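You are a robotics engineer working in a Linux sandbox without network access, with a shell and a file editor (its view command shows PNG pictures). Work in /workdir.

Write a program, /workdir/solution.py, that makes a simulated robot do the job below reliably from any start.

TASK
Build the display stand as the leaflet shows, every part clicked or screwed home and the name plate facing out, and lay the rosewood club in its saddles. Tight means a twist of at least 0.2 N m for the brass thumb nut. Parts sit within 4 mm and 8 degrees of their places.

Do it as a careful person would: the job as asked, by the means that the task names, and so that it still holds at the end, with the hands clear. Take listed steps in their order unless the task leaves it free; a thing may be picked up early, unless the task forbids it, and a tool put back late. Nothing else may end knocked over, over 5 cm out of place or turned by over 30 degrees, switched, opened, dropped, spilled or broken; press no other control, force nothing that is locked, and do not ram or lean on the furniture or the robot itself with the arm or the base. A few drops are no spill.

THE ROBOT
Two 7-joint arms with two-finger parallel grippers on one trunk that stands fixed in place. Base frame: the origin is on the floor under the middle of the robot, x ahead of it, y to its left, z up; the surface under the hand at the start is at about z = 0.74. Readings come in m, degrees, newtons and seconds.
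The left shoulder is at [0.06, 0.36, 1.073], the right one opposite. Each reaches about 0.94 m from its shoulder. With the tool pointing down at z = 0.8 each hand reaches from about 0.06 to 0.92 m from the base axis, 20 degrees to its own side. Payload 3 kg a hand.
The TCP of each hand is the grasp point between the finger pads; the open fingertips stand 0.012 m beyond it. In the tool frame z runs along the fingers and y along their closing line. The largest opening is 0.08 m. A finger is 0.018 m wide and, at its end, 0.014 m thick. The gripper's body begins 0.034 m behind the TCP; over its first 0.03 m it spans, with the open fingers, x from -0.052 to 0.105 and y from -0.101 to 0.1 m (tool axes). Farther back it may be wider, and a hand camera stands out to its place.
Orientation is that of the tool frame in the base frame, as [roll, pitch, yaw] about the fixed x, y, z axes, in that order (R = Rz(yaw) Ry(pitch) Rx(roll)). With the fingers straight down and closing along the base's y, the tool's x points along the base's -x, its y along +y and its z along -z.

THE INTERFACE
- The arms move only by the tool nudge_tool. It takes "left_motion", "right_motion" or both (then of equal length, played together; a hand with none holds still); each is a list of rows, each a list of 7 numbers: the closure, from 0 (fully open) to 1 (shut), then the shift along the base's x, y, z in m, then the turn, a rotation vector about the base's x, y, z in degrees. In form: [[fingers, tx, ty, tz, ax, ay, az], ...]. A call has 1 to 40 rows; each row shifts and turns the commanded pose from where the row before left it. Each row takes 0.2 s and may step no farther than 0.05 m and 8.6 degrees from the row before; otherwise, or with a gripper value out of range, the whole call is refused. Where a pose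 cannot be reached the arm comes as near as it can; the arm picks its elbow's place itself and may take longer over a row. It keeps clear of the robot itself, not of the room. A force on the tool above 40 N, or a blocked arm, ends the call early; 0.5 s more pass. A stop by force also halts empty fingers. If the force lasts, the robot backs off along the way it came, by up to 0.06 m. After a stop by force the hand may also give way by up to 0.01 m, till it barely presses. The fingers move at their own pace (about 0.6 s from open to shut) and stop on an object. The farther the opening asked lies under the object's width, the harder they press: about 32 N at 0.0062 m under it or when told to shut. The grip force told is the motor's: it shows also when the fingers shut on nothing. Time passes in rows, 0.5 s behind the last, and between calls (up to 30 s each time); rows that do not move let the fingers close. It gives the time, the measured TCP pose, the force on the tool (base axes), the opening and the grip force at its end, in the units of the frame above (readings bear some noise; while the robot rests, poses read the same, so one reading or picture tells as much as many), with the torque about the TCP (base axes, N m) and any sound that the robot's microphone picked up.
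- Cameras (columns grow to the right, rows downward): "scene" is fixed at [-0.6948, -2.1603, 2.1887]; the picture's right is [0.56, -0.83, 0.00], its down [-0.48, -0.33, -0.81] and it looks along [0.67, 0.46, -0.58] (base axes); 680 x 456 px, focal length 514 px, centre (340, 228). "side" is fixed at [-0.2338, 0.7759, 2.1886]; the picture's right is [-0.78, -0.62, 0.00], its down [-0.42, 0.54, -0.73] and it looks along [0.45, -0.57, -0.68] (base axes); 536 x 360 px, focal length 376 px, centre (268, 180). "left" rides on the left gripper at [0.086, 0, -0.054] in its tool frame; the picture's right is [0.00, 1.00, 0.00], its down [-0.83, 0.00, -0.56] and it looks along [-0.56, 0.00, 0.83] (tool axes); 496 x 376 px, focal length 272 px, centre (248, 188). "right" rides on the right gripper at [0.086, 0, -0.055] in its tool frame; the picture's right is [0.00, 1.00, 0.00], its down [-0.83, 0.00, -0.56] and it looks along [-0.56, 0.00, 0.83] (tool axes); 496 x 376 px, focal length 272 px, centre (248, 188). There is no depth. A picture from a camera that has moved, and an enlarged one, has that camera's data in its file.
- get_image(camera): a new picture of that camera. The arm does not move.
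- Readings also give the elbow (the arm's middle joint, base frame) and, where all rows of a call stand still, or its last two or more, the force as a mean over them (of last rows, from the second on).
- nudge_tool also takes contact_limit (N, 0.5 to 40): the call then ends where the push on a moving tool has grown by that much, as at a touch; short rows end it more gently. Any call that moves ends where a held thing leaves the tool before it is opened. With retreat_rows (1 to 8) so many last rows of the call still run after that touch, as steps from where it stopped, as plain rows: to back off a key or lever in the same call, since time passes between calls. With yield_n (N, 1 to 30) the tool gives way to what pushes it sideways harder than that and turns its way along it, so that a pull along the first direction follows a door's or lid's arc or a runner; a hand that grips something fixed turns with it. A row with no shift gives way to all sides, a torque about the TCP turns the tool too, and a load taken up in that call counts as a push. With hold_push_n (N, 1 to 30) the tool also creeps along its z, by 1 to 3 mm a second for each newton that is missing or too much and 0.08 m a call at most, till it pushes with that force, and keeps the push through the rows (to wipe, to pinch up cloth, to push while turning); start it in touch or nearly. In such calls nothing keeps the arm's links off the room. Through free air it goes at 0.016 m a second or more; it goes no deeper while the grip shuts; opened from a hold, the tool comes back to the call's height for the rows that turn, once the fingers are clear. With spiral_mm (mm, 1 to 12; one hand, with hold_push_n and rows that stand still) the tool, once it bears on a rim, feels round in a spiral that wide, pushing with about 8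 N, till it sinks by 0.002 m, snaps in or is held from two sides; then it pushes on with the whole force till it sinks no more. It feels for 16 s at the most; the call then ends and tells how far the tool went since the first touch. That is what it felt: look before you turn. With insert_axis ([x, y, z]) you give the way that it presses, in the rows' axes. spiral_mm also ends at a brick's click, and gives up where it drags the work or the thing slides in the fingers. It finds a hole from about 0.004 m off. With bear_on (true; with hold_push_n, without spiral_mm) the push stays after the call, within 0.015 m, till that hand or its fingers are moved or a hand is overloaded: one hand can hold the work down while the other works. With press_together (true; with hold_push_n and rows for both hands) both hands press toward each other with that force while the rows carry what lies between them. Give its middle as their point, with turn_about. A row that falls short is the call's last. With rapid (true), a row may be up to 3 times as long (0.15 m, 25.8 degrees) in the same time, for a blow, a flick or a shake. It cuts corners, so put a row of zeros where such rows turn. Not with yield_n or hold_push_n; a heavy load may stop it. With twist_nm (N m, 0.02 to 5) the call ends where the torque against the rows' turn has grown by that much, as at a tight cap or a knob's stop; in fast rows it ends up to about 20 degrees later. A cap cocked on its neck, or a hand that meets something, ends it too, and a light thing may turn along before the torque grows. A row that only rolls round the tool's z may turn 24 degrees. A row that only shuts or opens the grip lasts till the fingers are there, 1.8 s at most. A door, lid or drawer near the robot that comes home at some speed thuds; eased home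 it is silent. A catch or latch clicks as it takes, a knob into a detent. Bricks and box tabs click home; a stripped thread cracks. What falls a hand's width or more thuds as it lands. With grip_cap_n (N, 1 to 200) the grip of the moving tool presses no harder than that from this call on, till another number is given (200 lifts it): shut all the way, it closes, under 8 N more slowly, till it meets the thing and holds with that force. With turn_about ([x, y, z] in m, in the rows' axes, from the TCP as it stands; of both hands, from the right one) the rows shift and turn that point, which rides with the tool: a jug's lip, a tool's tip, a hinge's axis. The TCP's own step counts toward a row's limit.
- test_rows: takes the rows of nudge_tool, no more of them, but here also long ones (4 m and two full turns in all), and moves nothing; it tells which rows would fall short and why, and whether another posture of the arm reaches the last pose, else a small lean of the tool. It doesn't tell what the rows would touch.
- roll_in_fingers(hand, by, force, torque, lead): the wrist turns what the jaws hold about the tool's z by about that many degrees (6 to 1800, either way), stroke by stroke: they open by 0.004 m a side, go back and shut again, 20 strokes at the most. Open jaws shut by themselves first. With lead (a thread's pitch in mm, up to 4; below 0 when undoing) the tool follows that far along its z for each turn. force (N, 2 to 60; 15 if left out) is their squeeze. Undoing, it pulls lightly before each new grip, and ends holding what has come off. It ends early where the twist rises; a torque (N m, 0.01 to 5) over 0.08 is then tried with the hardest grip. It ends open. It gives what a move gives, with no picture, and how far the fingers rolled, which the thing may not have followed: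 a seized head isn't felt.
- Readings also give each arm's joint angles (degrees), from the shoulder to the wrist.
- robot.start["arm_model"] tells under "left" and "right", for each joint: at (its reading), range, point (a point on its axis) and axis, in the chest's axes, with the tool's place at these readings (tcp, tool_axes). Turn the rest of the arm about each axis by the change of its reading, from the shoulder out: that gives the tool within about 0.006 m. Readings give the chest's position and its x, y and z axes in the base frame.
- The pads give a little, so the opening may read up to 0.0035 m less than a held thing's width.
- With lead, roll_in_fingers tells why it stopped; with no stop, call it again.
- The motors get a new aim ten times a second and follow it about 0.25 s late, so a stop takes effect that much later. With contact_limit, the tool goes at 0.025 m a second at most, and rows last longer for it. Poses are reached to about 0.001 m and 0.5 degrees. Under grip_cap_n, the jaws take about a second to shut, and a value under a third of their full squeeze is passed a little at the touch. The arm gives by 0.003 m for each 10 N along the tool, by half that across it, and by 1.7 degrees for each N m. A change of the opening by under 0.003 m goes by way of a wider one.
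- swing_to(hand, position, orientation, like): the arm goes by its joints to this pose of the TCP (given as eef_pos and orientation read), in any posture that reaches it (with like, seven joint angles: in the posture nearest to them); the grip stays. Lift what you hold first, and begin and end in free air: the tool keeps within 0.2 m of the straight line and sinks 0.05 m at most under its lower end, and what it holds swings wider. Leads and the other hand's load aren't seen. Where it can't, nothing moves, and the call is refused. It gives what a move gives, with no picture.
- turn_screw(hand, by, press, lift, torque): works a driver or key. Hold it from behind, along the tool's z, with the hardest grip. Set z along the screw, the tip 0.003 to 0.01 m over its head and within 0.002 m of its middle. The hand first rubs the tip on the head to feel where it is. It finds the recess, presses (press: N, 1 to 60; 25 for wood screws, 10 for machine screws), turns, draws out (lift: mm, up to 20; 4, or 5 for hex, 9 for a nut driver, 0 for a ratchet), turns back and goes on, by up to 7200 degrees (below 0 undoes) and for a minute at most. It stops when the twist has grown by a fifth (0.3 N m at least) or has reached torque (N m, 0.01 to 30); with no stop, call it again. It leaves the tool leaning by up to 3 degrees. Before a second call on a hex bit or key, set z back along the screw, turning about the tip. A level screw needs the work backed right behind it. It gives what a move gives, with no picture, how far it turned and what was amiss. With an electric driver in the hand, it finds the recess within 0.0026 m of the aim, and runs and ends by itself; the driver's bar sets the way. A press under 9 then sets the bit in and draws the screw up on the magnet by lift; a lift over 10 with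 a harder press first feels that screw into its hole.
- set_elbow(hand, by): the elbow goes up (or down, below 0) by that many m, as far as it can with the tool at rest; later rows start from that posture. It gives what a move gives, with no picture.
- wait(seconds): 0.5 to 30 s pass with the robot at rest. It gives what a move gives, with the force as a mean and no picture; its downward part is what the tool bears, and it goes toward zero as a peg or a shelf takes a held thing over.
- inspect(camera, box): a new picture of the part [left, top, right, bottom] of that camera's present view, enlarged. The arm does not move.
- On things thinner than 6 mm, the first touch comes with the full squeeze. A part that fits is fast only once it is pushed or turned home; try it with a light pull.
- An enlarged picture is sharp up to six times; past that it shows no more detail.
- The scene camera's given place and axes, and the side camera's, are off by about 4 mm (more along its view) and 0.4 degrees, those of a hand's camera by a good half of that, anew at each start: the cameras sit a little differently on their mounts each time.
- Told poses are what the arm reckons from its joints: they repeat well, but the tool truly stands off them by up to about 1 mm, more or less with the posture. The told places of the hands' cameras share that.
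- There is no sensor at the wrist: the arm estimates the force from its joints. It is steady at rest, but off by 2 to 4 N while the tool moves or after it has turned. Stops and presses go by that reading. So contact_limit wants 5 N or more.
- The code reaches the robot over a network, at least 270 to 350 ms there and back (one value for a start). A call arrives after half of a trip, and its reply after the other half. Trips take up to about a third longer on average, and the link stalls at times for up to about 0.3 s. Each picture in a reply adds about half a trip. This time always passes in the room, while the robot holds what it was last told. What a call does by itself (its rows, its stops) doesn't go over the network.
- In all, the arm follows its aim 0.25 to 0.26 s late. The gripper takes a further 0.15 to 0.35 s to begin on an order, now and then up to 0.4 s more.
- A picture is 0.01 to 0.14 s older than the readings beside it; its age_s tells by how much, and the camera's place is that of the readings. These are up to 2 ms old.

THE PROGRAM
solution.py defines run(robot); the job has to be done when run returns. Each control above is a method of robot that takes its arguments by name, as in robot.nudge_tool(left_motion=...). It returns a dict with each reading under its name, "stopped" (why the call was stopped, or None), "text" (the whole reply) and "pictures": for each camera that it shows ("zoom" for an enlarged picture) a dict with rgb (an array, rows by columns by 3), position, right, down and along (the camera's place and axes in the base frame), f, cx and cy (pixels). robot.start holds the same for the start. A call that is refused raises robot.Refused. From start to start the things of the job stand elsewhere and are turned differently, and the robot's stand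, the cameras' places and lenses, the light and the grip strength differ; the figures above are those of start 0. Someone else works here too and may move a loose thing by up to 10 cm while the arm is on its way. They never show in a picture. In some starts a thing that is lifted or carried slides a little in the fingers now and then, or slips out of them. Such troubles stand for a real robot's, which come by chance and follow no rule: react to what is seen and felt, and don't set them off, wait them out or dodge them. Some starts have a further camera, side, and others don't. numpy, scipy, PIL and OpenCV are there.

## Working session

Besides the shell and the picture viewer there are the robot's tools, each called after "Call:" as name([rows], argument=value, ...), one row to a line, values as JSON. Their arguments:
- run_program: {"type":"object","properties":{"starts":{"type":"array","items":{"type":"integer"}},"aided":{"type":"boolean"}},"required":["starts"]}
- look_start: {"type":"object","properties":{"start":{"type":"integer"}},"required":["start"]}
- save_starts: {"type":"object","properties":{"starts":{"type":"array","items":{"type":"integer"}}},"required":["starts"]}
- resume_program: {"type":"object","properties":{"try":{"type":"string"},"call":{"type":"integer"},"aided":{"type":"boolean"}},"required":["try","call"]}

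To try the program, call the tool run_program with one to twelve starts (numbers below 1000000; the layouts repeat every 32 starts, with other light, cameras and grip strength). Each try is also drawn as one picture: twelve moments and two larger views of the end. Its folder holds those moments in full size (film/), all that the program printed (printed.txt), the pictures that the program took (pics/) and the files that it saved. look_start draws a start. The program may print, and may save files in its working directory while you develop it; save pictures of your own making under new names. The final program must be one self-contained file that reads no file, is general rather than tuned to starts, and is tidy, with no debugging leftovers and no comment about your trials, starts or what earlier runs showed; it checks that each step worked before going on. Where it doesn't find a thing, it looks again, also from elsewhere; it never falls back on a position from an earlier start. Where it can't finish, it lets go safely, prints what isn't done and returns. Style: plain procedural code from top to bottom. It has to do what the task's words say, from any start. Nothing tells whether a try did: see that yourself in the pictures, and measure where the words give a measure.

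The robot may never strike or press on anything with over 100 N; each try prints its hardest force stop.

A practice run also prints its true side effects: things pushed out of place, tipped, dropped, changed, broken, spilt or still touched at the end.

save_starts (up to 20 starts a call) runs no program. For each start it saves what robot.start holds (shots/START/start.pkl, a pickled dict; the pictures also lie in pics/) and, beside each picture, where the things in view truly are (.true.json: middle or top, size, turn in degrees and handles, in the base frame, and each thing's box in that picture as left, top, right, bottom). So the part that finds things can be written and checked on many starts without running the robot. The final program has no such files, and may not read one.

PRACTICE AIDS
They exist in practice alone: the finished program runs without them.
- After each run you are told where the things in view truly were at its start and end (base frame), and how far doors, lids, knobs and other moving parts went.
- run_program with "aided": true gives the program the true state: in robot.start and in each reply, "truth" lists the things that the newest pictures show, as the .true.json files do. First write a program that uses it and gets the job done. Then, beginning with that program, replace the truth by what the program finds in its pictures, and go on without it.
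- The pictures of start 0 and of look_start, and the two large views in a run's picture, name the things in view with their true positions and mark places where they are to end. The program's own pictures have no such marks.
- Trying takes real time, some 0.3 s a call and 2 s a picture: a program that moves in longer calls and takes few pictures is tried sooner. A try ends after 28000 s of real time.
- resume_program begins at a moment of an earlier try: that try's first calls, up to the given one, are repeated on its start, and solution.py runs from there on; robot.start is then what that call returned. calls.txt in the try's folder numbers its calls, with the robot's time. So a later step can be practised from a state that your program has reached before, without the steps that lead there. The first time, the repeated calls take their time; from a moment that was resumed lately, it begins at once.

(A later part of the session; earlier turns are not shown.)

Call:
run_program(starts=[160,161,162,163,164,165,166,167,168,169], aided=true)

```text
start 160: the program ran to its end; ended at 1908 s after 763 calls; force stops 0; side effects: none; picture: runs/034_start160/film.png
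truly, at the start (base frame, m): walnut plinth middle [0.69, -0.009, 0.764], turned -94.0 degrees; red leather panel middle [0.633, -0.33, 0.755], turned 0.0 degrees; wooden token middle [0.659, 0.505, 0.751], turned 173.0 degrees; silver washer middle [0.474, -0.339, 0.748], turned -89.0 degrees; name plate middle [0.493, 0.352, 0.764], turned -90.0 degrees; silver washer middle [0.531, -0.512, 0.744], turned -38.0 degrees; rosewood club middle [0.508, -0.01, 0.774], turned -90.0 degrees; slim pillar middle [0.535, 0.373, 0.781], turned 56.0 degrees; brass thumb nut middle [0.463, -0.4, 0.752], turned -9.0 degrees; brass thumb nut middle [0.429, -0.192, 0.748], turned 115.0 degrees; stout pillar middle [0.539, 0.477, 0.777], turned -26.0 degrees; small saddle middle [0.633, 0.402, 0.756], turned -90.0 degrees; silver concho middle [0.42, -0.502, 0.753], turned 46.0 degrees; large saddle middle [0.623, 0.32, 0.756], turned -90.0 degrees; brass tray middle [0.608, -0.372, 0.747], turned -90.0 degrees; pillar tray middle [0.608, 0.352, 0.748], turned -90.0 degrees
truly, at the end (base frame, m): walnut plinth middle [0.689, -0.01, 0.764], turned -94.0 degrees; red leather panel middle [0.701, -0.01, 0.768], turned 86.0 degrees; name plate middle [0.645, -0.007, 0.772], turned -94.0 degrees; silver washer middle [0.696, -0.095, 0.776], turned -56.0 degrees; rosewood club middle [0.701, 0.014, 0.866], turned -94.0 degrees; slim pillar middle [0.713, 0.164, 0.79], turned 86.0 degrees; brass thumb nut middle [0.695, -0.096, 0.789], turned -108.0 degrees; stout pillar middle [0.689, -0.186, 0.79], turned 85.0 degrees; silver concho middle [0.639, -0.117, 0.768], turned 57.0 degrees; large saddle middle [0.689, -0.186, 0.832], turned -94.0 degrees; brass tray middle [0.608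, -0.372, 0.747], turned -90.0 degrees; pillar tray middle [0.608, 0.352, 0.748], turned -90.0 degrees
! examine washer [ 0.531  -0.5124] (array([ 0.4799, -0.5071,  0.7392]), 0)
! examine plate [0.4922 0.3521] (array([0.4925, 0.352 , 0.7432]), 1)
! examine plate [ 0.6453 -0.0056] (array([0.6459, 0.0033, 0.7577]), 7)
! examine plate [ 0.6459 -0.0074] (array([ 0.6417, -0.0073,  0.7514]), 6)
! examine club [ 0.5068 -0.0098] (array([ 0.5077, -0.0089,  0.7414]), 0)
! examine club [0.6985 0.0126] (array([0.7018, 0.0136, 0.8304]), 0)
The stand is built and the club is on it.
! JUDGE ['washer off [169.3   0.9  -0.4] tilt 0 spin 0', 'nut off [170.4  -0.    0. ] tilt 0 spin 0', 'concho off [220.2  -0.4   0.4] tilt 0 spin 0', 'small saddle unseen', 'club off [-1.7  2.1  0.9] tilt 0 spin 0.0']

start 161: the program ran to its end; ended at 1818 s after 765 calls; force stops 1, the hardest at 40 N; side effects: none; picture: runs/034_start161/film.png
truly, at the start (base frame, m): walnut plinth middle [0.718, -0.06, 0.764], turned -90.0 degrees; red leather panel middle [0.683, -0.38, 0.755], turned 0.0 degrees; wooden token middle [0.474, 0.31, 0.751], turned 36.0 degrees; silver washer middle [0.824, -0.311, 0.744], turned -105.0 degrees; name plate middle [0.541, 0.319, 0.764], turned -94.0 degrees; silver washer middle [0.808, -0.563, 0.744], turned -49.0 degrees; rosewood club middle [0.546, -0.067, 0.774], turned -90.0 degrees; slim pillar middle [0.883, 0.23, 0.777], turned -24.0 degrees; brass thumb nut middle [0.465, -0.234, 0.748], turned -122.0 degrees; brass thumb nut middle [0.464, -0.483, 0.748], turned 97.0 degrees; silver concho middle [0.519, -0.574, 0.753], turned -151.0 degrees; stout pillar middle [0.825, 0.147, 0.777], turned 88.0 degrees; small saddle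 middle [0.653, 0.444, 0.752], turned -79.0 degrees; silver concho middle [0.872, -0.419, 0.753], turned 65.0 degrees; large saddle middle [0.668, 0.279, 0.756], turned -94.0 degrees; pillar tray middle [0.655, 0.312, 0.748], turned -94.0 degrees
truly, at the end (base frame, m): walnut plinth middle [0.718, -0.06, 0.764], turned -91.0 degrees; red leather panel middle [0.73, -0.059, 0.768], turned 89.0 degrees; wooden token middle [0.73, -0.059, 0.775], turned -91.0 degrees; silver washer middle [0.729, -0.144, 0.776], turned -161.0 degrees; name plate middle [0.674, -0.059, 0.772], turned -91.0 degrees; rosewood club middle [0.727, -0.037, 0.866], turned -91.0 degrees; slim pillar middle [0.732, 0.115, 0.79], turned -91.0 degrees; brass thumb nut middle [0.728, -0.145, 0.789], turned -71.0 degrees; silver concho middle [0.674, -0.169, 0.768], turned -124.0 degrees; stout pillar middle [0.727, -0.235, 0.79], turned 89.0 degrees; small saddle middle [0.732, 0.115, 0.832], turned -91.0 degrees; silver concho middle [0.677, 0.051, 0.768], turned 64.0 degrees; large saddle middle [0.727, -0.235, 0.832], turned 89.0 degrees; brass tray middle [0.658, -0.422, 0.747], turned -90.0 degrees
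! examine nut [ 0.4645 -0.2347] None
! examine nut [ 0.5225 -0.1833] (array([ 0.5228, -0.1837,  0.7411]), 0)
! examine plate [0.54   0.3191] (array([0.5403, 0.3208, 0.7434]), 0)
! examine plate [ 0.674  -0.0592] (array([ 0.6745, -0.0599,  0.752 ]), 0)
! examine club [ 0.5461 -0.067 ] (array([ 0.5463, -0.0661,  0.7413]), 0)
! examine club [ 0.7265 -0.037 ] (array([ 0.7274, -0.0418,  0.8329]), 0)
! examine club [ 0.7268 -0.0366] (array([ 0.7257, -0.0361,  0.8338]), 1)
The stand is built and the club is on it.
! JUDGE []

start 162: the program ran to its end; ended at 1441 s after 615 calls; force stops 0; side effects: none; picture: runs/034_start162/film.png
truly, at the start (base frame, m): walnut plinth middle [0.593, 0.138, 0.764], turned -91.0 degrees; red leather panel middle [0.583, -0.18, 0.755], turned 0.0 degrees; wooden token middle [0.503, 0.673, 0.751], turned -104.0 degrees; silver washer middle [0.73, -0.01, 0.744], turned 104.0 degrees; name plate middle [0.429, 0.494, 0.764], turned -90.0 degrees; silver washer middle [0.583, -0.365, 0.744], turned -114.0 degrees; rosewood club middle [0.458, 0.14, 0.774], turned -90.0 degrees; slim pillar middle [0.769, 0.397, 0.777], turned 102.0 degrees; brass thumb nut middle [0.754, -0.147, 0.748], turned -46.0 degrees; brass thumb nut middle [0.378, -0.241, 0.748], turned -47.0 degrees; silver concho middle [0.381, 0.035, 0.753], turned -101.0 degrees; stout pillar middle [0.659, 0.459, 0.782], turned -90.0 degrees; small saddle middle [0.753, 0.598, 0.752], turned 113.0 degrees; silver concho middle [0.465, -0.372, 0.753], turned 58.0 degrees; large saddle middle [0.559, 0.462, 0.756], turned -90.0 degrees; brass tray middle [0.558, -0.222, 0.747], turned -90.0 degrees
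truly, at the end (base frame, m): walnut plinth middle [0.592, 0.137, 0.764], turned -90.0 degrees; red leather panel middle [0.604, 0.137, 0.768], turned 90.0 degrees; wooden token middle [0.604, 0.136, 0.775], turned -92.0 degrees; silver washer middle [0.604, 0.222, 0.776], turned 57.0 degrees; name plate middle [0.548, 0.136, 0.772], turned -90.0 degrees; rosewood club middle [0.601, 0.158, 0.866], turned -91.0 degrees; slim pillar middle [0.605, 0.312, 0.79], turned 90.0 degrees; brass thumb nut middle [0.604, 0.222, 0.789], turned -72.0 degrees; silver concho middle [0.55, 0.247, 0.768], turned -57.0 degrees; stout pillar middle [0.603, -0.038, 0.79], turned -90.0 degrees; small saddle middle [0.605, 0.312, 0.832], turned 90.0 degrees; silver concho middle [0.549, 0.027, 0.768], turned 57.0 degrees; large saddle middle [0.603, -0.038, 0.832], turned -90.0 degrees; pillar tray middle [0.544, 0.494, 0.748], turned -90.0 degrees
! examine plate [0.4302 0.4947] (array([0.4295, 0.494 , 0.7444]), 0)
! examine plate [0.5479 0.1371] (array([0.5492, 0.1361, 0.7521]), 1)
! examine club [0.4584 0.1405] (array([0.4579, 0.1425, 0.7416]), 0)
! examine club [0.6004 0.1585] (array([0.602 , 0.1591, 0.8334]), 1)
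The stand is built and the club is on it.
! JUDGE []

start 163: the program ran to its end; ended at 1812 s after 732 calls; force stops 0; side effects: none; picture: runs/034_start163/film.png
truly, at the start (base frame, m): walnut plinth middle [0.703, 0.033, 0.764], turned -87.0 degrees; red leather panel middle [0.683, -0.28, 0.755], turned 0.0 degrees; wooden token middle [0.636, 0.565, 0.751], turned 88.0 degrees; silver washer middle [0.775, -0.465, 0.744], turned 92.0 degrees; name plate middle [0.543, 0.402, 0.764], turned -90.0 degrees; silver washer middle [0.86, -0.216, 0.744], turned -34.0 degrees; rosewood club middle [0.558, 0.04, 0.774], turned -90.0 degrees; slim pillar middle [0.831, 0.156, 0.777], turned -10.0 degrees; brass thumb nut middle [0.721, -0.45, 0.748], turned 102.0 degrees; brass thumb nut middle [0.475, -0.202, 0.748], turned 161.0 degrees; silver concho middle [0.532, -0.449, 0.753], turned 151.0 degrees; stout pillar middle [0.602, 0.442, 0.781], turned -4.0 degrees; small saddle middle [0.83, 0.576, 0.752], turned 8.0 degrees; silver concho middle [0.59, -0.483, 0.753], turned 0.0 degrees; large saddle middle [0.673, 0.37, 0.756], turned -90.0 degrees; brass tray middle [0.658, -0.322, 0.747], turned -90.0 degrees
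truly, at the end (base frame, m): walnut plinth middle [0.703, 0.033, 0.764], turned -86.0 degrees; red leather panel middle [0.715, 0.035, 0.768], turned 94.0 degrees; wooden token middle [0.715, 0.035, 0.775], turned -88.0 degrees; silver washer middle [0.721, -0.05, 0.776], turned 123.0 degrees; name plate middle [0.659, 0.03, 0.772], turned -86.0 degrees; rosewood club middle [0.711, 0.054, 0.866], turned -87.0 degrees; slim pillar middle [0.704, 0.209, 0.79], turned -86.0 degrees; brass thumb nut middle [0.72, -0.051, 0.789], turned -11.0 degrees; brass thumb nut middle [0.71, 0.119, 0.789], turned 47.0 degrees; silver concho middle [0.654, 0.141, 0.768], turned 140.0 degrees; stout pillar middle [0.726, -0.14, 0.79], turned -87.0 degrees; small saddle middle [0.704, 0.209, 0.832], turned -86.0 degrees; silver concho middle [0.668, -0.079, 0.768], turned 18.0 degrees; large saddle middle [0.726, -0.14, 0.832], turned -87.0 degrees
! examine plate [0.5435 0.4021] (array([0.5422, 0.4019, 0.7444]), 1)
! examine plate [0.6595 0.0314] (array([0.6587, 0.0308, 0.7521]), 1)
! examine club [0.558  0.0405] (array([0.5582, 0.0437, 0.7411]), 0)
! examine club [0.7099 0.0572] (array([0.7112, 0.0575, 0.8341]), 1)
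The stand is built and the club is on it.
! JUDGE ['club off [2.7 1.2 0.9] tilt 0 spin -1.0']

start 164: the program ran to its end; ended at 1579 s after 681 calls; force stops 1, the hardest at 40 N; side effects: none; picture: runs/034_start164/film.png
truly, at the start (base frame, m): walnut plinth middle [0.658, 0.031, 0.764], turned -91.0 degrees; red leather panel middle [0.633, -0.28, 0.755], turned 0.0 degrees; wooden token middle [0.545, 0.425, 0.755], turned -10.0 degrees; silver washer middle [0.778, -0.21, 0.744], turned 49.0 degrees; name plate middle [0.502, 0.415, 0.764], turned -94.0 degrees; silver washer middle [0.659, -0.457, 0.744], turned 21.0 degrees; rosewood club middle [0.485, 0.042, 0.774], turned -91.0 degrees; slim pillar middle [0.762, 0.573, 0.777], turned -22.0 degrees; brass thumb nut middle [0.733, -0.375, 0.752], turned -34.0 degrees; brass thumb nut middle [0.723, -0.465, 0.748], turned -83.0 degrees; silver concho middle [0.473, -0.459, 0.753], turned -119.0 degrees; stout pillar middle [0.772, 0.276, 0.777], turned 82.0 degrees; small saddle middle [0.772, 0.169, 0.752], turned 15.0 degrees; silver concho middle [0.568, -0.455, 0.753], turned 115.0 degrees; large saddle middle [0.629, 0.374, 0.756], turned -94.0 degrees; brass tray middle [0.608, -0.322, 0.747], turned -90.0 degrees
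truly, at the end (base frame, m): walnut plinth middle [0.656, 0.031, 0.764], turned -91.0 degrees; red leather panel middle [0.669, 0.032, 0.768], turned 89.0 degrees; wooden token middle [0.669, 0.031, 0.775], turned -92.0 degrees; name plate middle [0.612, 0.032, 0.772], turned -91.0 degrees; silver washer middle [0.669, 0.117, 0.776], turned -62.0 degrees; rosewood club middle [0.666, 0.054, 0.866], turned -91.0 degrees; slim pillar middle [0.67, 0.206, 0.79], turned -90.0 degrees; brass thumb nut middle [0.669, 0.116, 0.789], turned 59.0 degrees; brass thumb nut middle [0.667, -0.054, 0.789], turned 138.0 degrees; silver concho middle [0.613, -0.078, 0.768], turned -104.0 degrees; stout pillar middle [0.666, -0.144, 0.79], turned 89.0 degrees; small saddle middle [0.67, 0.206, 0.832], turned -91.0 degrees; silver concho middle [0.616, 0.142, 0.768], turned -141.0 degrees; large saddle middle [0.666, -0.144, 0.832], turned 89.0 degrees; pillar tray middle [0.617, 0.407, 0.748], turned -94.0 degrees
! examine plate [0.502  0.4161] (array([0.5025, 0.4161, 0.7439]), 0)
! examine plate [0.6132 0.0328] (array([0.6131, 0.0324, 0.7519]), 0)
! examine club [0.4848 0.0424] (array([0.4857, 0.0437, 0.7415]), 0)
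! examine club [0.6653 0.0551] (array([0.6664, 0.0556, 0.8328]), 0)
The stand is built and the club is on it.
! JUDGE []

start 165: the program ran to its end; ended at 1805 s after 755 calls; force stops 0; side effects: none; picture: runs/034_start165/film.png
truly, at the start (base frame, m): walnut plinth middle [0.726, 0.06, 0.764], turned -88.0 degrees; red leather panel middle [0.683, -0.28, 0.755], turned 0.0 degrees; wooden token middle [0.584, 0.353, 0.755], turned 180.0 degrees; silver washer middle [0.542, -0.448, 0.744], turned -171.0 degrees; name plate middle [0.543, 0.402, 0.764], turned -90.0 degrees; silver washer middle [0.708, -0.467, 0.744], turned 39.0 degrees; rosewood club middle [0.556, 0.048, 0.774], turned -90.0 degrees; slim pillar middle [0.688, 0.534, 0.777], turned 63.0 degrees; brass thumb nut middle [0.82, -0.439, 0.748], turned 104.0 degrees; brass thumb nut middle [0.756, -0.348, 0.752], turned 55.0 degrees; silver concho middle [0.639, -0.359, 0.757], turned 102.0 degrees; stout pillar middle [0.773, 0.367, 0.782], turned -90.0 degrees; small saddle middle [0.829, 0.551, 0.752], turned 55.0 degrees; silver concho middle [0.469, -0.229, 0.753], turned 43.0 degrees; large saddle middle [0.673, 0.37, 0.756], turned -90.0 degrees; brass tray middle [0.658, -0.322, 0.747], turned -90.0 degrees
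truly, at the end (base frame, m): walnut plinth middle [0.727, 0.059, 0.764], turned -87.0 degrees; red leather panel middle [0.739, 0.059, 0.768], turned 92.0 degrees; wooden token middle [0.739, 0.059, 0.775], turned -88.0 degrees; silver washer middle [0.735, 0.145, 0.776], turned -126.0 degrees; name plate middle [0.683, 0.057, 0.772], turned -87.0 degrees; silver washer middle [0.743, -0.025, 0.776], turned 84.0 degrees; rosewood club middle [0.734, 0.082, 0.866], turned -88.0 degrees; slim pillar middle [0.731, 0.234, 0.79], turned 92.0 degrees; brass thumb nut middle [0.735, 0.144, 0.789], turned -10.0 degrees; brass thumb nut middle [0.743, -0.026, 0.789], turned -24.0 degrees; silver concho middle [0.69, -0.053, 0.768], turned 149.0 degrees; stout pillar middle [0.746, -0.115, 0.79], turned 93.0 degrees; small saddle middle [0.731, 0.234, 0.832], turned -87.0 degrees; silver concho middle [0.68, 0.167, 0.768], turned -179.0 degrees; large saddle middle [0.746, -0.115, 0.832], turned -88.0 degrees
! examine plate [0.5431 0.4025] (array([0.5427, 0.4024, 0.7437]), 1)
! examine plate [0.6833 0.0578] (array([0.6834, 0.0571, 0.7516]), 0)
! examine club [0.5561 0.048 ] (array([0.5564, 0.0492, 0.7416]), 0)
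! examine club [0.7343 0.0825] (array([0.7346, 0.084 , 0.8333]), 1)
The stand is built and the club is on it.
! JUDGE []

start 166: the program ran to its end; ended at 3041 s after 1112 calls; force stops 0; side effects: none; picture: runs/034_start166/film.png
truly, at the start (base frame, m): walnut plinth middle [0.722, -0.022, 0.764], turned -88.0 degrees; red leather panel middle [0.683, -0.33, 0.755], turned 0.0 degrees; wooden token middle [0.911, 0.507, 0.751], turned -33.0 degrees; silver washer middle [0.865, -0.436, 0.744], turned 46.0 degrees; name plate middle [0.543, 0.352, 0.764], turned -90.0 degrees; silver washer middle [0.926, -0.36, 0.744], turned 139.0 degrees; rosewood club middle [0.54, -0.006, 0.774], turned -90.0 degrees; slim pillar middle [0.732, 0.54, 0.777], turned 84.0 degrees; brass thumb nut middle [0.843, -0.186, 0.748], turned 144.0 degrees; brass thumb nut middle [0.692, -0.507, 0.748], turned 80.0 degrees; silver concho middle [0.609, -0.443, 0.757], turned 176.0 degrees; stout pillar middle [0.773, 0.317, 0.782], turned -90.0 degrees; small saddle middle [0.527, 0.486, 0.752], turned 67.0 degrees; silver concho middle [0.537, -0.308, 0.757], turned 177.0 degrees; large saddle middle [0.673, 0.32, 0.756], turned -90.0 degrees; brass tray middle [0.658, -0.372, 0.747], turned -90.0 degrees
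truly, at the end (base frame, m): walnut plinth middle [0.707, -0.021, 0.764], turned -84.0 degrees; red leather panel middle [0.719, -0.02, 0.768], turned 96.0 degrees; wooden token middle [0.72, -0.02, 0.775], turned -86.0 degrees; name plate middle [0.663, -0.026, 0.772], turned -84.0 degrees; rosewood club middle [0.54, -0.006, 0.774], turned -90.0 degrees; slim pillar middle [0.732, 0.54, 0.777], turned 84.0 degrees; silver concho middle [0.747, -0.19, 0.767], turned -157.0 degrees; stout pillar middle [0.773, 0.317, 0.782], turned -90.0 degrees; small saddle middle [0.527, 0.486, 0.752], turned 67.0 degrees; large saddle middle [0.673, 0.32, 0.756], turned -90.0 degrees
truly, parts that move: brown carton back bottom flap turns from 90 (shut) to 0 (open) degrees: 0 at the start, 0 to 0 on the way, 0 at the end; brown carton back wall turns from 90 (shut) to 0 (open) degrees: 178 at the start, 178 to 178 on the way, 178 at the end; brown carton left bottom flap turns from 90 (shut) to 0 (open) degrees: 0 at the start, 0 to 0 on the way, 0 at the end; brown carton left wall turns from 90 (shut) to 0 (open) degrees: 2 at the start, 2 to 2 on the way, 2 at the end
664  -0.0256] (array([ 0.6665, -0.026 ,  0.7511]), 4)
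! SLIPPED concho 622 [ 0.7356 -0.1497  0.8273] 0.0
! examine concho [ 0.7362 -0.1497] (array([ 0.7438, -0.1921,  0.7626]), 45)
! examine concho [ 0.7345 -0.194 ] None
! examine concho [ 0.748 -0.188] None
! examine concho [0.626 0.194] None
! examine concho [0.78  0.202] None
! examine concho [ 0.718 -0.058] None
! examine concho [0.774 0.162] None
! examine concho [0.628 0.154] None
! examine concho [ 0.634 -0.024] None
! examine concho [0.71  0.012] None
! examine concho [0.78  0.066] None
! examine concho [0.776 0.106] None
! examine concho [0.632 0.052] None
! examine concho [0.634 0.092] None
! examine concho [ 0.64  -0.098] None
! examine concho [0.788 0.026] None
! examine concho [ 0.736 -0.022] None
! examine concho [ 0.652 -0.18 ] None
! examine concho [0.618 0.014] None
! examine concho [ 0.79  -0.014] None
! examine concho [0.604 0.12 ] None
! examine concho [ 0.644 -0.138] None
! examine concho [ 0.5224 -0.3653] None
! examine concho [ 0.5352 -0.4178] None
! examine concho [0.7668 0.394 ] None
! examine concho [ 0.748 -0.188] None
! examine concho [0.626 0.194] None
! examine concho [0.78  0.202] None
! examine concho [ 0.716 -0.058] None
! examine concho [0.774 0.162] None
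! examine concho [0.628 0.154] None
! examine concho [ 0.634 -0.024] None
! examine concho [0.712 0.014] None
! examine concho [0.782 0.096] None
! examine concho [0.632 0.05 ] None
! examine concho [0.78  0.056] None
! examine concho [0.634 0.09 ] None
! examine concho [ 0.64 -0.1 ] None
! examine concho [0.788 0.016] None
! examine concho [ 0.734 -0.022] None
! examine concho [0.754 0.126] None
! examine concho [ 0.652 -0.18 ] None
! examine concho [0.606 0.12 ] None
! examine concho [0.616 0.012] None
! examine concho [ 0.79  -0.024] None
! examine concho [ 0.5342 -0.4194] None
! examine concho [ 0.522 -0.365] None
! examine concho [ 0.7983 -0.3078] None
! examine concho [ 0.7934 -0.4437] None
Not done: concho, slim pillar, stout pillar, small saddle, large saddle, club
! JUDGE ['washer unseen', 'washer unseen', 'nut unseen', 'nut unseen', 'concho off [62.3 64.1 -0.6] tilt 0 spin 0', 'concho off [282.3  64.1  -0.6] tilt 0 spin 0', 'slim pillar off [-380.3   71.5  -12. ] tilt 0 spin -12.0', 'stout pillar off [-504.2   89.    -7. ] tilt 0 spin -6.0', 'small saddle off [-348.  -138.   -79.2] tilt 0 spin -29.0', 'large saddle off [-517.7  -10.2  -75.2] tilt 0 spin -6.0', 'club off [  -9.3 -172.7  -91.1] tilt 0 spin -6.0']

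start 167: the program ran to its end; ended at 1898 s after 776 calls; force stops 0; side effects: none; picture: runs/034_start167/film.png
truly, at the start (base frame, m): walnut plinth middle [0.784, -0.02, 0.764], turned -84.0 degrees; red leather panel middle [0.733, -0.33, 0.755], turned 0.0 degrees; wooden token middle [0.517, 0.207, 0.751], turned 163.0 degrees; silver washer middle [0.912, -0.316, 0.744], turned 112.0 degrees; name plate middle [0.593, 0.352, 0.764], turned -90.0 degrees; silver washer middle [0.668, -0.401, 0.748], turned -154.0 degrees; rosewood club middle [0.608, -0.01, 0.774], turned -90.0 degrees; slim pillar middle [0.626, 0.333, 0.781], turned -85.0 degrees; brass thumb nut middle [0.64, -0.533, 0.748], turned -123.0 degrees; brass thumb nut middle [0.766, -0.532, 0.748], turned 45.0 degrees; silver concho middle [0.573, -0.319, 0.757], turned 150.0 degrees; stout pillar middle [0.729, 0.515, 0.777], turned -82.0 degrees; small saddle middle [0.733, 0.402, 0.756], turned -90.0 degrees; silver concho middle [0.575, -0.498, 0.753], turned -86.0 degrees; large saddle middle [0.723, 0.32, 0.756], turned -90.0 degrees; pillar tray middle [0.708, 0.352, 0.748], turned -90.0 degrees
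truly, at the end (base frame, m): walnut plinth middle [0.766, -0.019, 0.764], turned -88.0 degrees; red leather panel middle [0.779, -0.019, 0.768], turned 92.0 degrees; wooden token middle [0.779, -0.019, 0.775], turned -88.0 degrees; name plate middle [0.723, -0.021, 0.772], turned -88.0 degrees; silver washer middle [0.782, -0.104, 0.776], turned -173.0 degrees; rosewood club middle [0.774, 0.004, 0.866], turned -88.0 degrees; slim pillar middle [0.771, 0.156, 0.79], turned -88.0 degrees; brass thumb nut middle [0.775, 0.066, 0.789], turned 142.0 degrees; brass thumb nut middle [0.782, -0.104, 0.789], turned 137.0 degrees; silver concho middle [0.72, 0.089, 0.768], turned 122.0 degrees; stout pillar middle [0.786, -0.194, 0.79], turned 92.0 degrees; small saddle middle [0.771, 0.156, 0.832], turned -88.0 degrees; silver concho middle [0.729, -0.131, 0.768], turned -69.0 degrees; large saddle middle [0.786, -0.194, 0.832], turned -88.0 degrees
! examine nut [ 0.7821 -0.1036] (array([ 0.7824, -0.1036,  0.7816]), 0)
! examine nut [ 0.6401 -0.5329] (array([ 0.5922, -0.5792,  0.7407]), 0)
! examine plate [0.5895 0.352 ] (array([0.5932, 0.3516, 0.7438]), 0)
! examine plate [ 0.7227 -0.0208] (array([ 0.7225, -0.0214,  0.7517]), 0)
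! examine club [ 0.6076 -0.0102] (array([ 0.6079, -0.0105,  0.7415]), 0)
! examine club [0.7744 0.0042] (array([0.7739, 0.005 , 0.8336]), 1)
The stand is built and the club is on it.
! JUDGE []

start 168: the program ran to its end; ended at 1573 s after 663 calls; force stops 0; side effects: none; picture: runs/034_start168/film.png
truly, at the start (base frame, m): walnut plinth middle [0.614, 0.048, 0.764], turned -92.0 degrees; red leather panel middle [0.583, -0.28, 0.755], turned 0.0 degrees; wooden token middle [0.474, 0.546, 0.751], turned 82.0 degrees; silver washer middle [0.74, -0.116, 0.744], turned -27.0 degrees; name plate middle [0.443, 0.402, 0.764], turned -90.0 degrees; silver washer middle [0.764, -0.403, 0.744], turned -31.0 degrees; rosewood club middle [0.452, 0.044, 0.774], turned -91.0 degrees; slim pillar middle [0.502, 0.465, 0.781], turned -173.0 degrees; brass thumb nut middle [0.636, -0.341, 0.752], turned -137.0 degrees; brass thumb nut middle [0.644, -0.477, 0.748], turned 179.0 degrees; stout pillar middle [0.375, 0.444, 0.778], turned -134.0 degrees; small saddle middle [0.769, 0.555, 0.752], turned -79.0 degrees; silver concho middle [0.562, -0.479, 0.753], turned 159.0 degrees; large saddle middle [0.573, 0.37, 0.756], turned -90.0 degrees; brass tray middle [0.558, -0.322, 0.747], turned -90.0 degrees; pillar tray middle [0.558, 0.402, 0.748], turned -90.0 degrees
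truly, at the end (base frame, m): walnut plinth middle [0.611, 0.05, 0.764], turned -94.0 degrees; red leather panel middle [0.623, 0.049, 0.768], turned 86.0 degrees; name plate middle [0.567, 0.052, 0.772], turned -94.0 degrees; silver washer middle [0.617, -0.036, 0.776], turned -27.0 degrees; rosewood club middle [0.622, 0.07, 0.866], turned -94.0 degrees; slim pillar middle [0.635, 0.223, 0.79], turned 86.0 degrees; brass thumb nut middle [0.617, -0.036, 0.789], turned 34.0 degrees; silver concho middle [0.562, -0.057, 0.768], turned -39.0 degrees; stout pillar middle [0.611, -0.126, 0.79], turned 86.0 degrees; small saddle middle [0.635, 0.223, 0.832], turned -94.0 degrees; large saddle middle [0.611, -0.126, 0.832], turned 86.0 degrees; pillar tray middle [0.558, 0.402, 0.748], turned -90.0 degrees; brass tray middle [0.558, -0.322, 0.747], turned -90.0 degrees
truly, parts that move: brown carton back bottom flap turns from 90 (shut) to 0 (open) degrees: 0 at the start, 0 to 0 on the way, 0 at the end; brown carton left bottom flap turns from 90 (shut) to 0 (open) degrees: 0 at the start, 0 to 0 on the way, 0 at the end
! examine nut [ 0.6186 -0.0356] (array([ 0.6186, -0.0354,  0.7818]), 1)
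! examine plate [0.4432 0.4019] (array([0.4431, 0.4019, 0.7439]), 0)
! examine plate [0.5675 0.053 ] (array([0.5675, 0.0524, 0.7517]), 0)
! examine club [0.4521 0.0446] (array([0.4521, 0.0464, 0.7411]), 0)
! examine club [0.6205 0.0721] (array([0.6229, 0.0718, 0.8321]), 1)
The stand is built and the club is on it.
! JUDGE ['club off [2.3 1.4 0.9] tilt 0 spin 0.0']

start 169: the program ran to its end; ended at 1724 s after 688 calls; force stops 0; side effects: none; picture: runs/034_start169/film.png
truly, at the start (base frame, m): walnut plinth middle [0.659, 0.011, 0.764], turned -95.0 degrees; red leather panel middle [0.633, -0.33, 0.755], turned 0.0 degrees; wooden token middle [0.583, 0.509, 0.751], turned -150.0 degrees; silver washer middle [0.821, -0.338, 0.744], turned 13.0 degrees; name plate middle [0.493, 0.352, 0.764], turned -90.0 degrees; silver washer middle [0.626, -0.41, 0.748], turned -18.0 degrees; rosewood club middle [0.5, -0.017, 0.774], turned -90.0 degrees; slim pillar middle [0.794, 0.233, 0.777], turned -98.0 degrees; brass thumb nut middle [0.507, -0.499, 0.748], turned -93.0 degrees; brass thumb nut middle [0.484, -0.326, 0.752], turned 57.0 degrees; silver concho middle [0.626, -0.506, 0.753], turned -105.0 degrees; stout pillar middle [0.429, 0.334, 0.778], turned 68.0 degrees; small saddle middle [0.829, 0.389, 0.752], turned 55.0 degrees; silver concho middle [0.777, -0.496, 0.753], turned 31.0 degrees; large saddle middle [0.701, 0.523, 0.752], turned -100.0 degrees; brass tray middle [0.608, -0.372, 0.747], turned -90.0 degrees
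truly, at the end (base frame, m): walnut plinth middle [0.658, 0.01, 0.764], turned -95.0 degrees; red leather panel middle [0.671, 0.009, 0.768], turned 85.0 degrees; silver washer middle [0.663, -0.076, 0.776], turned 37.0 degrees; name plate middle [0.615, 0.013, 0.772], turned -95.0 degrees; rosewood club middle [0.67, 0.032, 0.866], turned -94.0 degrees; slim pillar middle [0.684, 0.183, 0.79], turned -94.0 degrees; brass thumb nut middle [0.664, -0.076, 0.789], turned -62.0 degrees; silver concho middle [0.608, -0.096, 0.768], turned -95.0 degrees; stout pillar middle [0.657, -0.165, 0.79], turned 85.0 degrees; small saddle middle [0.684, 0.183, 0.832], turned -94.0 degrees; large saddle middle [0.657, -0.165, 0.832], turned -94.0 degrees; brass tray middle [0.608, -0.372, 0.747], turned -90.0 degrees; pillar tray middle [0.608, 0.352, 0.748], turned -90.0 degrees
! examine plate [0.4937 0.3513] (array([0.492 , 0.351 , 0.7444]), 2)
! examine plate [0.6142 0.0126] (array([0.6141, 0.0124, 0.752 ]), 1)
! examine stout pillar [0.4287 0.3334] (array([0.4312, 0.3334, 0.7408]), 3)
! examine club [ 0.5002 -0.0165] (array([ 0.4992, -0.0155,  0.7412]), 0)
! examine club [0.6679 0.0311] (array([0.671 , 0.031 , 0.8336]), 2)
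! examine club [0.6678 0.0309] (array([0.6699, 0.0306, 0.8338]), 2)
The stand is built and the club is on it.
! JUDGE []
```

```bash
cd /workdir && ls && wc -l src/*.py && tail -60 runs/034_start166/log.txt
```

```text
ba.py
build.py
cal31_left.npy
cal31_right.npy
chk.py
clubfit.py
dev.py
dims.py
e1.py
e2.py
e3.py
ed.py
fing.py
fing2.py
fingfit.pkl
fingpts.pkl
geo.py
lib0.py
lint.py
m.png
m2.png
m3.png
map0.png
map1.png
maps.py
mc_1_137.pkl
mc_1_2.pkl
mc_1_21.pkl
mc_1_22.pkl
mc_1_31.pkl
mc_1_38.pkl
mc_1_53.pkl
mc_1_58.pkl
mc_1_62.pkl
mc_1_66.pkl
mc_1_75.pkl
mc_1_86.pkl
mkres.py
mon.txt
mont.py
n999_recognise.pkl
o1.txt
o2.txt
pics
pose.pkl
pose130.pkl
rows.pkl
rows32.pkl
rows33.pkl
rows38.pkl
rows43.pkl
runs
shots
sol.py
solution.py
src
src_v1
src_v2
src_v3
src_v4
src_v5
src_v6
start0
t.py
t10.py
t11.py
t12.py
t13.py
t14.py
t15.py
t16.py
t17.py
t18.py
t19.py
t2.py
t20.py
t21.py
t22.py
t23.py
t24.py
t25.py
t26.py
t27.py
t3.py
t4.py
t5.py
t6.py
t7.py
t8.py
t9.py
t_mech.py
t_survey.py
tab.py
vis.py
x_club.py
x_drop.py
x_hand.py
x_nut.py
x_nut2.py
x_pull.py
x_resume.py
x_watch.py
    67 src/a_frames.py
   317 src/b_shapes.py
   120 src/c_arms.py
   237 src/d_vision.py
   124 src/dev_tools.py
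   338 src/e_finding.py
   371 src/f_planning.py
   193 src/g_looking.py
   408 src/h_steps.py
  2175 total
      recognise concho v216 share 0.21 rating -29.92 moved [0. 0. 0.] [ 0. -0.  0.]
! examine concho [ 0.5352 -0.4178] None
      recognise concho v231 share 0.25 rating -13.29 moved [ 0. -0.  0.] [ 0. -0. -0.]
! examine concho [0.7668 0.394 ] None
   snapshot 876 
    again plinth [1.6956 0.6277 0.3563] (0.6, 0.62)
    again leaflet [ 1.6674 -0.5878  1.6502] (0.81, 0.8)
    again brass tray [ 0.6721 -0.1496 -1.8451] (0.59, 0.75)
    again pillar tray [-0.4802 -0.1128  0.4249] (0.69, 0.73)
    again club [-0.1606  0.1855  0.814 ] (0.66, 0.79)
      recognise concho v252 share 0.28 rating -6.17 moved [ 0. -0. -0.] [ 0. -0. -0.]
! examine concho [ 0.748 -0.188] None
      recognise concho v255 share 0.16 rating -37.45 moved [ 0. -0.  0.] [ 0. -0.  0.]
! examine concho [0.626 0.194] None
      recognise concho v258 share 0.23 rating -10.03 moved [0. 0. 0.] [-0.  0. -0.]
! examine concho [0.78  0.202] None
      recognise concho v261 share 0.31 rating 2.64 moved [-0.  0. -0.] [-0. -0. -0.]
! examine concho [ 0.716 -0.058] None
      recognise concho v264 share 0.20 rating -23.73 moved [0. 0. 0.] [0. 0. 0.]
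! examine concho [0.774 0.162] None
      recognise concho v267 share 0.21 rating -21.18 moved [0. 0. 0.] [ 0. -0. -0.]
! examine concho [0.628 0.154] None
      recognise concho v270 share 0.39 rating 18.26 moved [ 0. -0. -0.] [-0.  0. -0.]
! examine concho [ 0.634 -0.024] None
      recognise concho v273 share 0.28 rating -7.73 moved [-0.  0. -0.] [ 0. -0.  0.]
! examine concho [0.712 0.014] None
      recognise concho v276 share 0.19 rating -23.95 moved [ 0.  0. -0.] [-0.  0. -0.]
! examine concho [0.782 0.096] None
      recognise concho v279 share 0.13 rating -26.47 moved [ 0.  0. -0.] [-0.  0. -0.]
! examine concho [0.632 0.05 ] None
      recognise concho v282 share 0.14 rating -29.68 moved [0. 0. 0.] [0. 0. 0.]
! examine concho [0.78  0.056] None
      recognise concho v285 share 0.21 rating -23.59 moved [-0. -0.  0.] [ 0. -0. -0.]
! examine concho [0.634 0.09 ] None
      recognise concho v288 share 0.26 rating -6.69 moved [-0.  0.  0.] [ 0. -0. -0.]
! examine concho [ 0.64 -0.1 ] None
      recognise concho v291 share 0.26 rating -9.77 moved [-0. -0.  0.] [-0.  0.  0.]
! examine concho [0.788 0.016] None
      recognise concho v294 share 0.33 rating 7.95 moved [0. 0. 0.] [ 0.  0. -0.]
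! examine concho [ 0.734 -0.022] None
      recognise concho v297 share 0.19 rating -23.79 moved [0. 0. 0.] [-0. -0.  0.]
! examine concho [0.754 0.126] None
      recognise concho v300 share 0.26 rating -8.90 moved [ 0. -0.  0.] [0. 0. 0.]
! examine concho [ 0.652 -0.18 ] None
      recognise concho v303 share 0.15 rating -46.55 moved [ 0. -0.  0.] [-0. -0.  0.]
! examine concho [0.606 0.12 ] None
      recognise concho v306 share 0.22 rating -10.74 moved [0. 0. 0.] [ 0.  0. -0.]
! examine concho [0.616 0.012] None
      recognise concho v309 share 0.23 rating -12.24 moved [0. 0. 0.] [-0.  0.  0.]
! examine concho [ 0.79  -0.024] None
      recognise concho v312 share 0.22 rating -28.25 moved [0. 0. 0.] [ 0.  0. -0.]
! examine concho [ 0.5342 -0.4194] None
      recognise concho v315 share 0.22 rating -24.32 moved [ 0. -0.  0.] [ 0.  0. -0.]
! examine concho [ 0.522 -0.365] None
      recognise concho v318 share 0.28 rating -3.93 moved [ 0. -0.  0.] [-0.  0. -0.]
! examine concho [ 0.7983 -0.3078] None
      recognise concho v333 share 0.18 rating -36.40 moved [0. 0. 0.] [-0. -0.  0.]
! examine concho [ 0.7934 -0.4437] None
Not done: concho, slim pillar, stout pillar, small saddle, large saddle, club
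! JUDGE ['washer unseen', 'washer unseen', 'nut unseen', 'nut unseen', 'concho off [62.3 64.1 -0.6] tilt 0 spin 0', 'concho off [282.3  64.1  -0.6] tilt 0 spin 0', 'slim pillar off [-380.3   71.5  -12. ] tilt 0 spin -12.0', 'stout pillar off [-504.2   89.    -7. ] tilt 0 spin -6.0', 'small saddle off [-348.  -138.   -79.2] tilt 0 spin -29.0', 'large saddle off [-517.7  -10.2  -75.2] tilt 0 spin -6.0', 'club off [  -9.3 -172.7  -91.1] tilt 0 spin -6.0']
```

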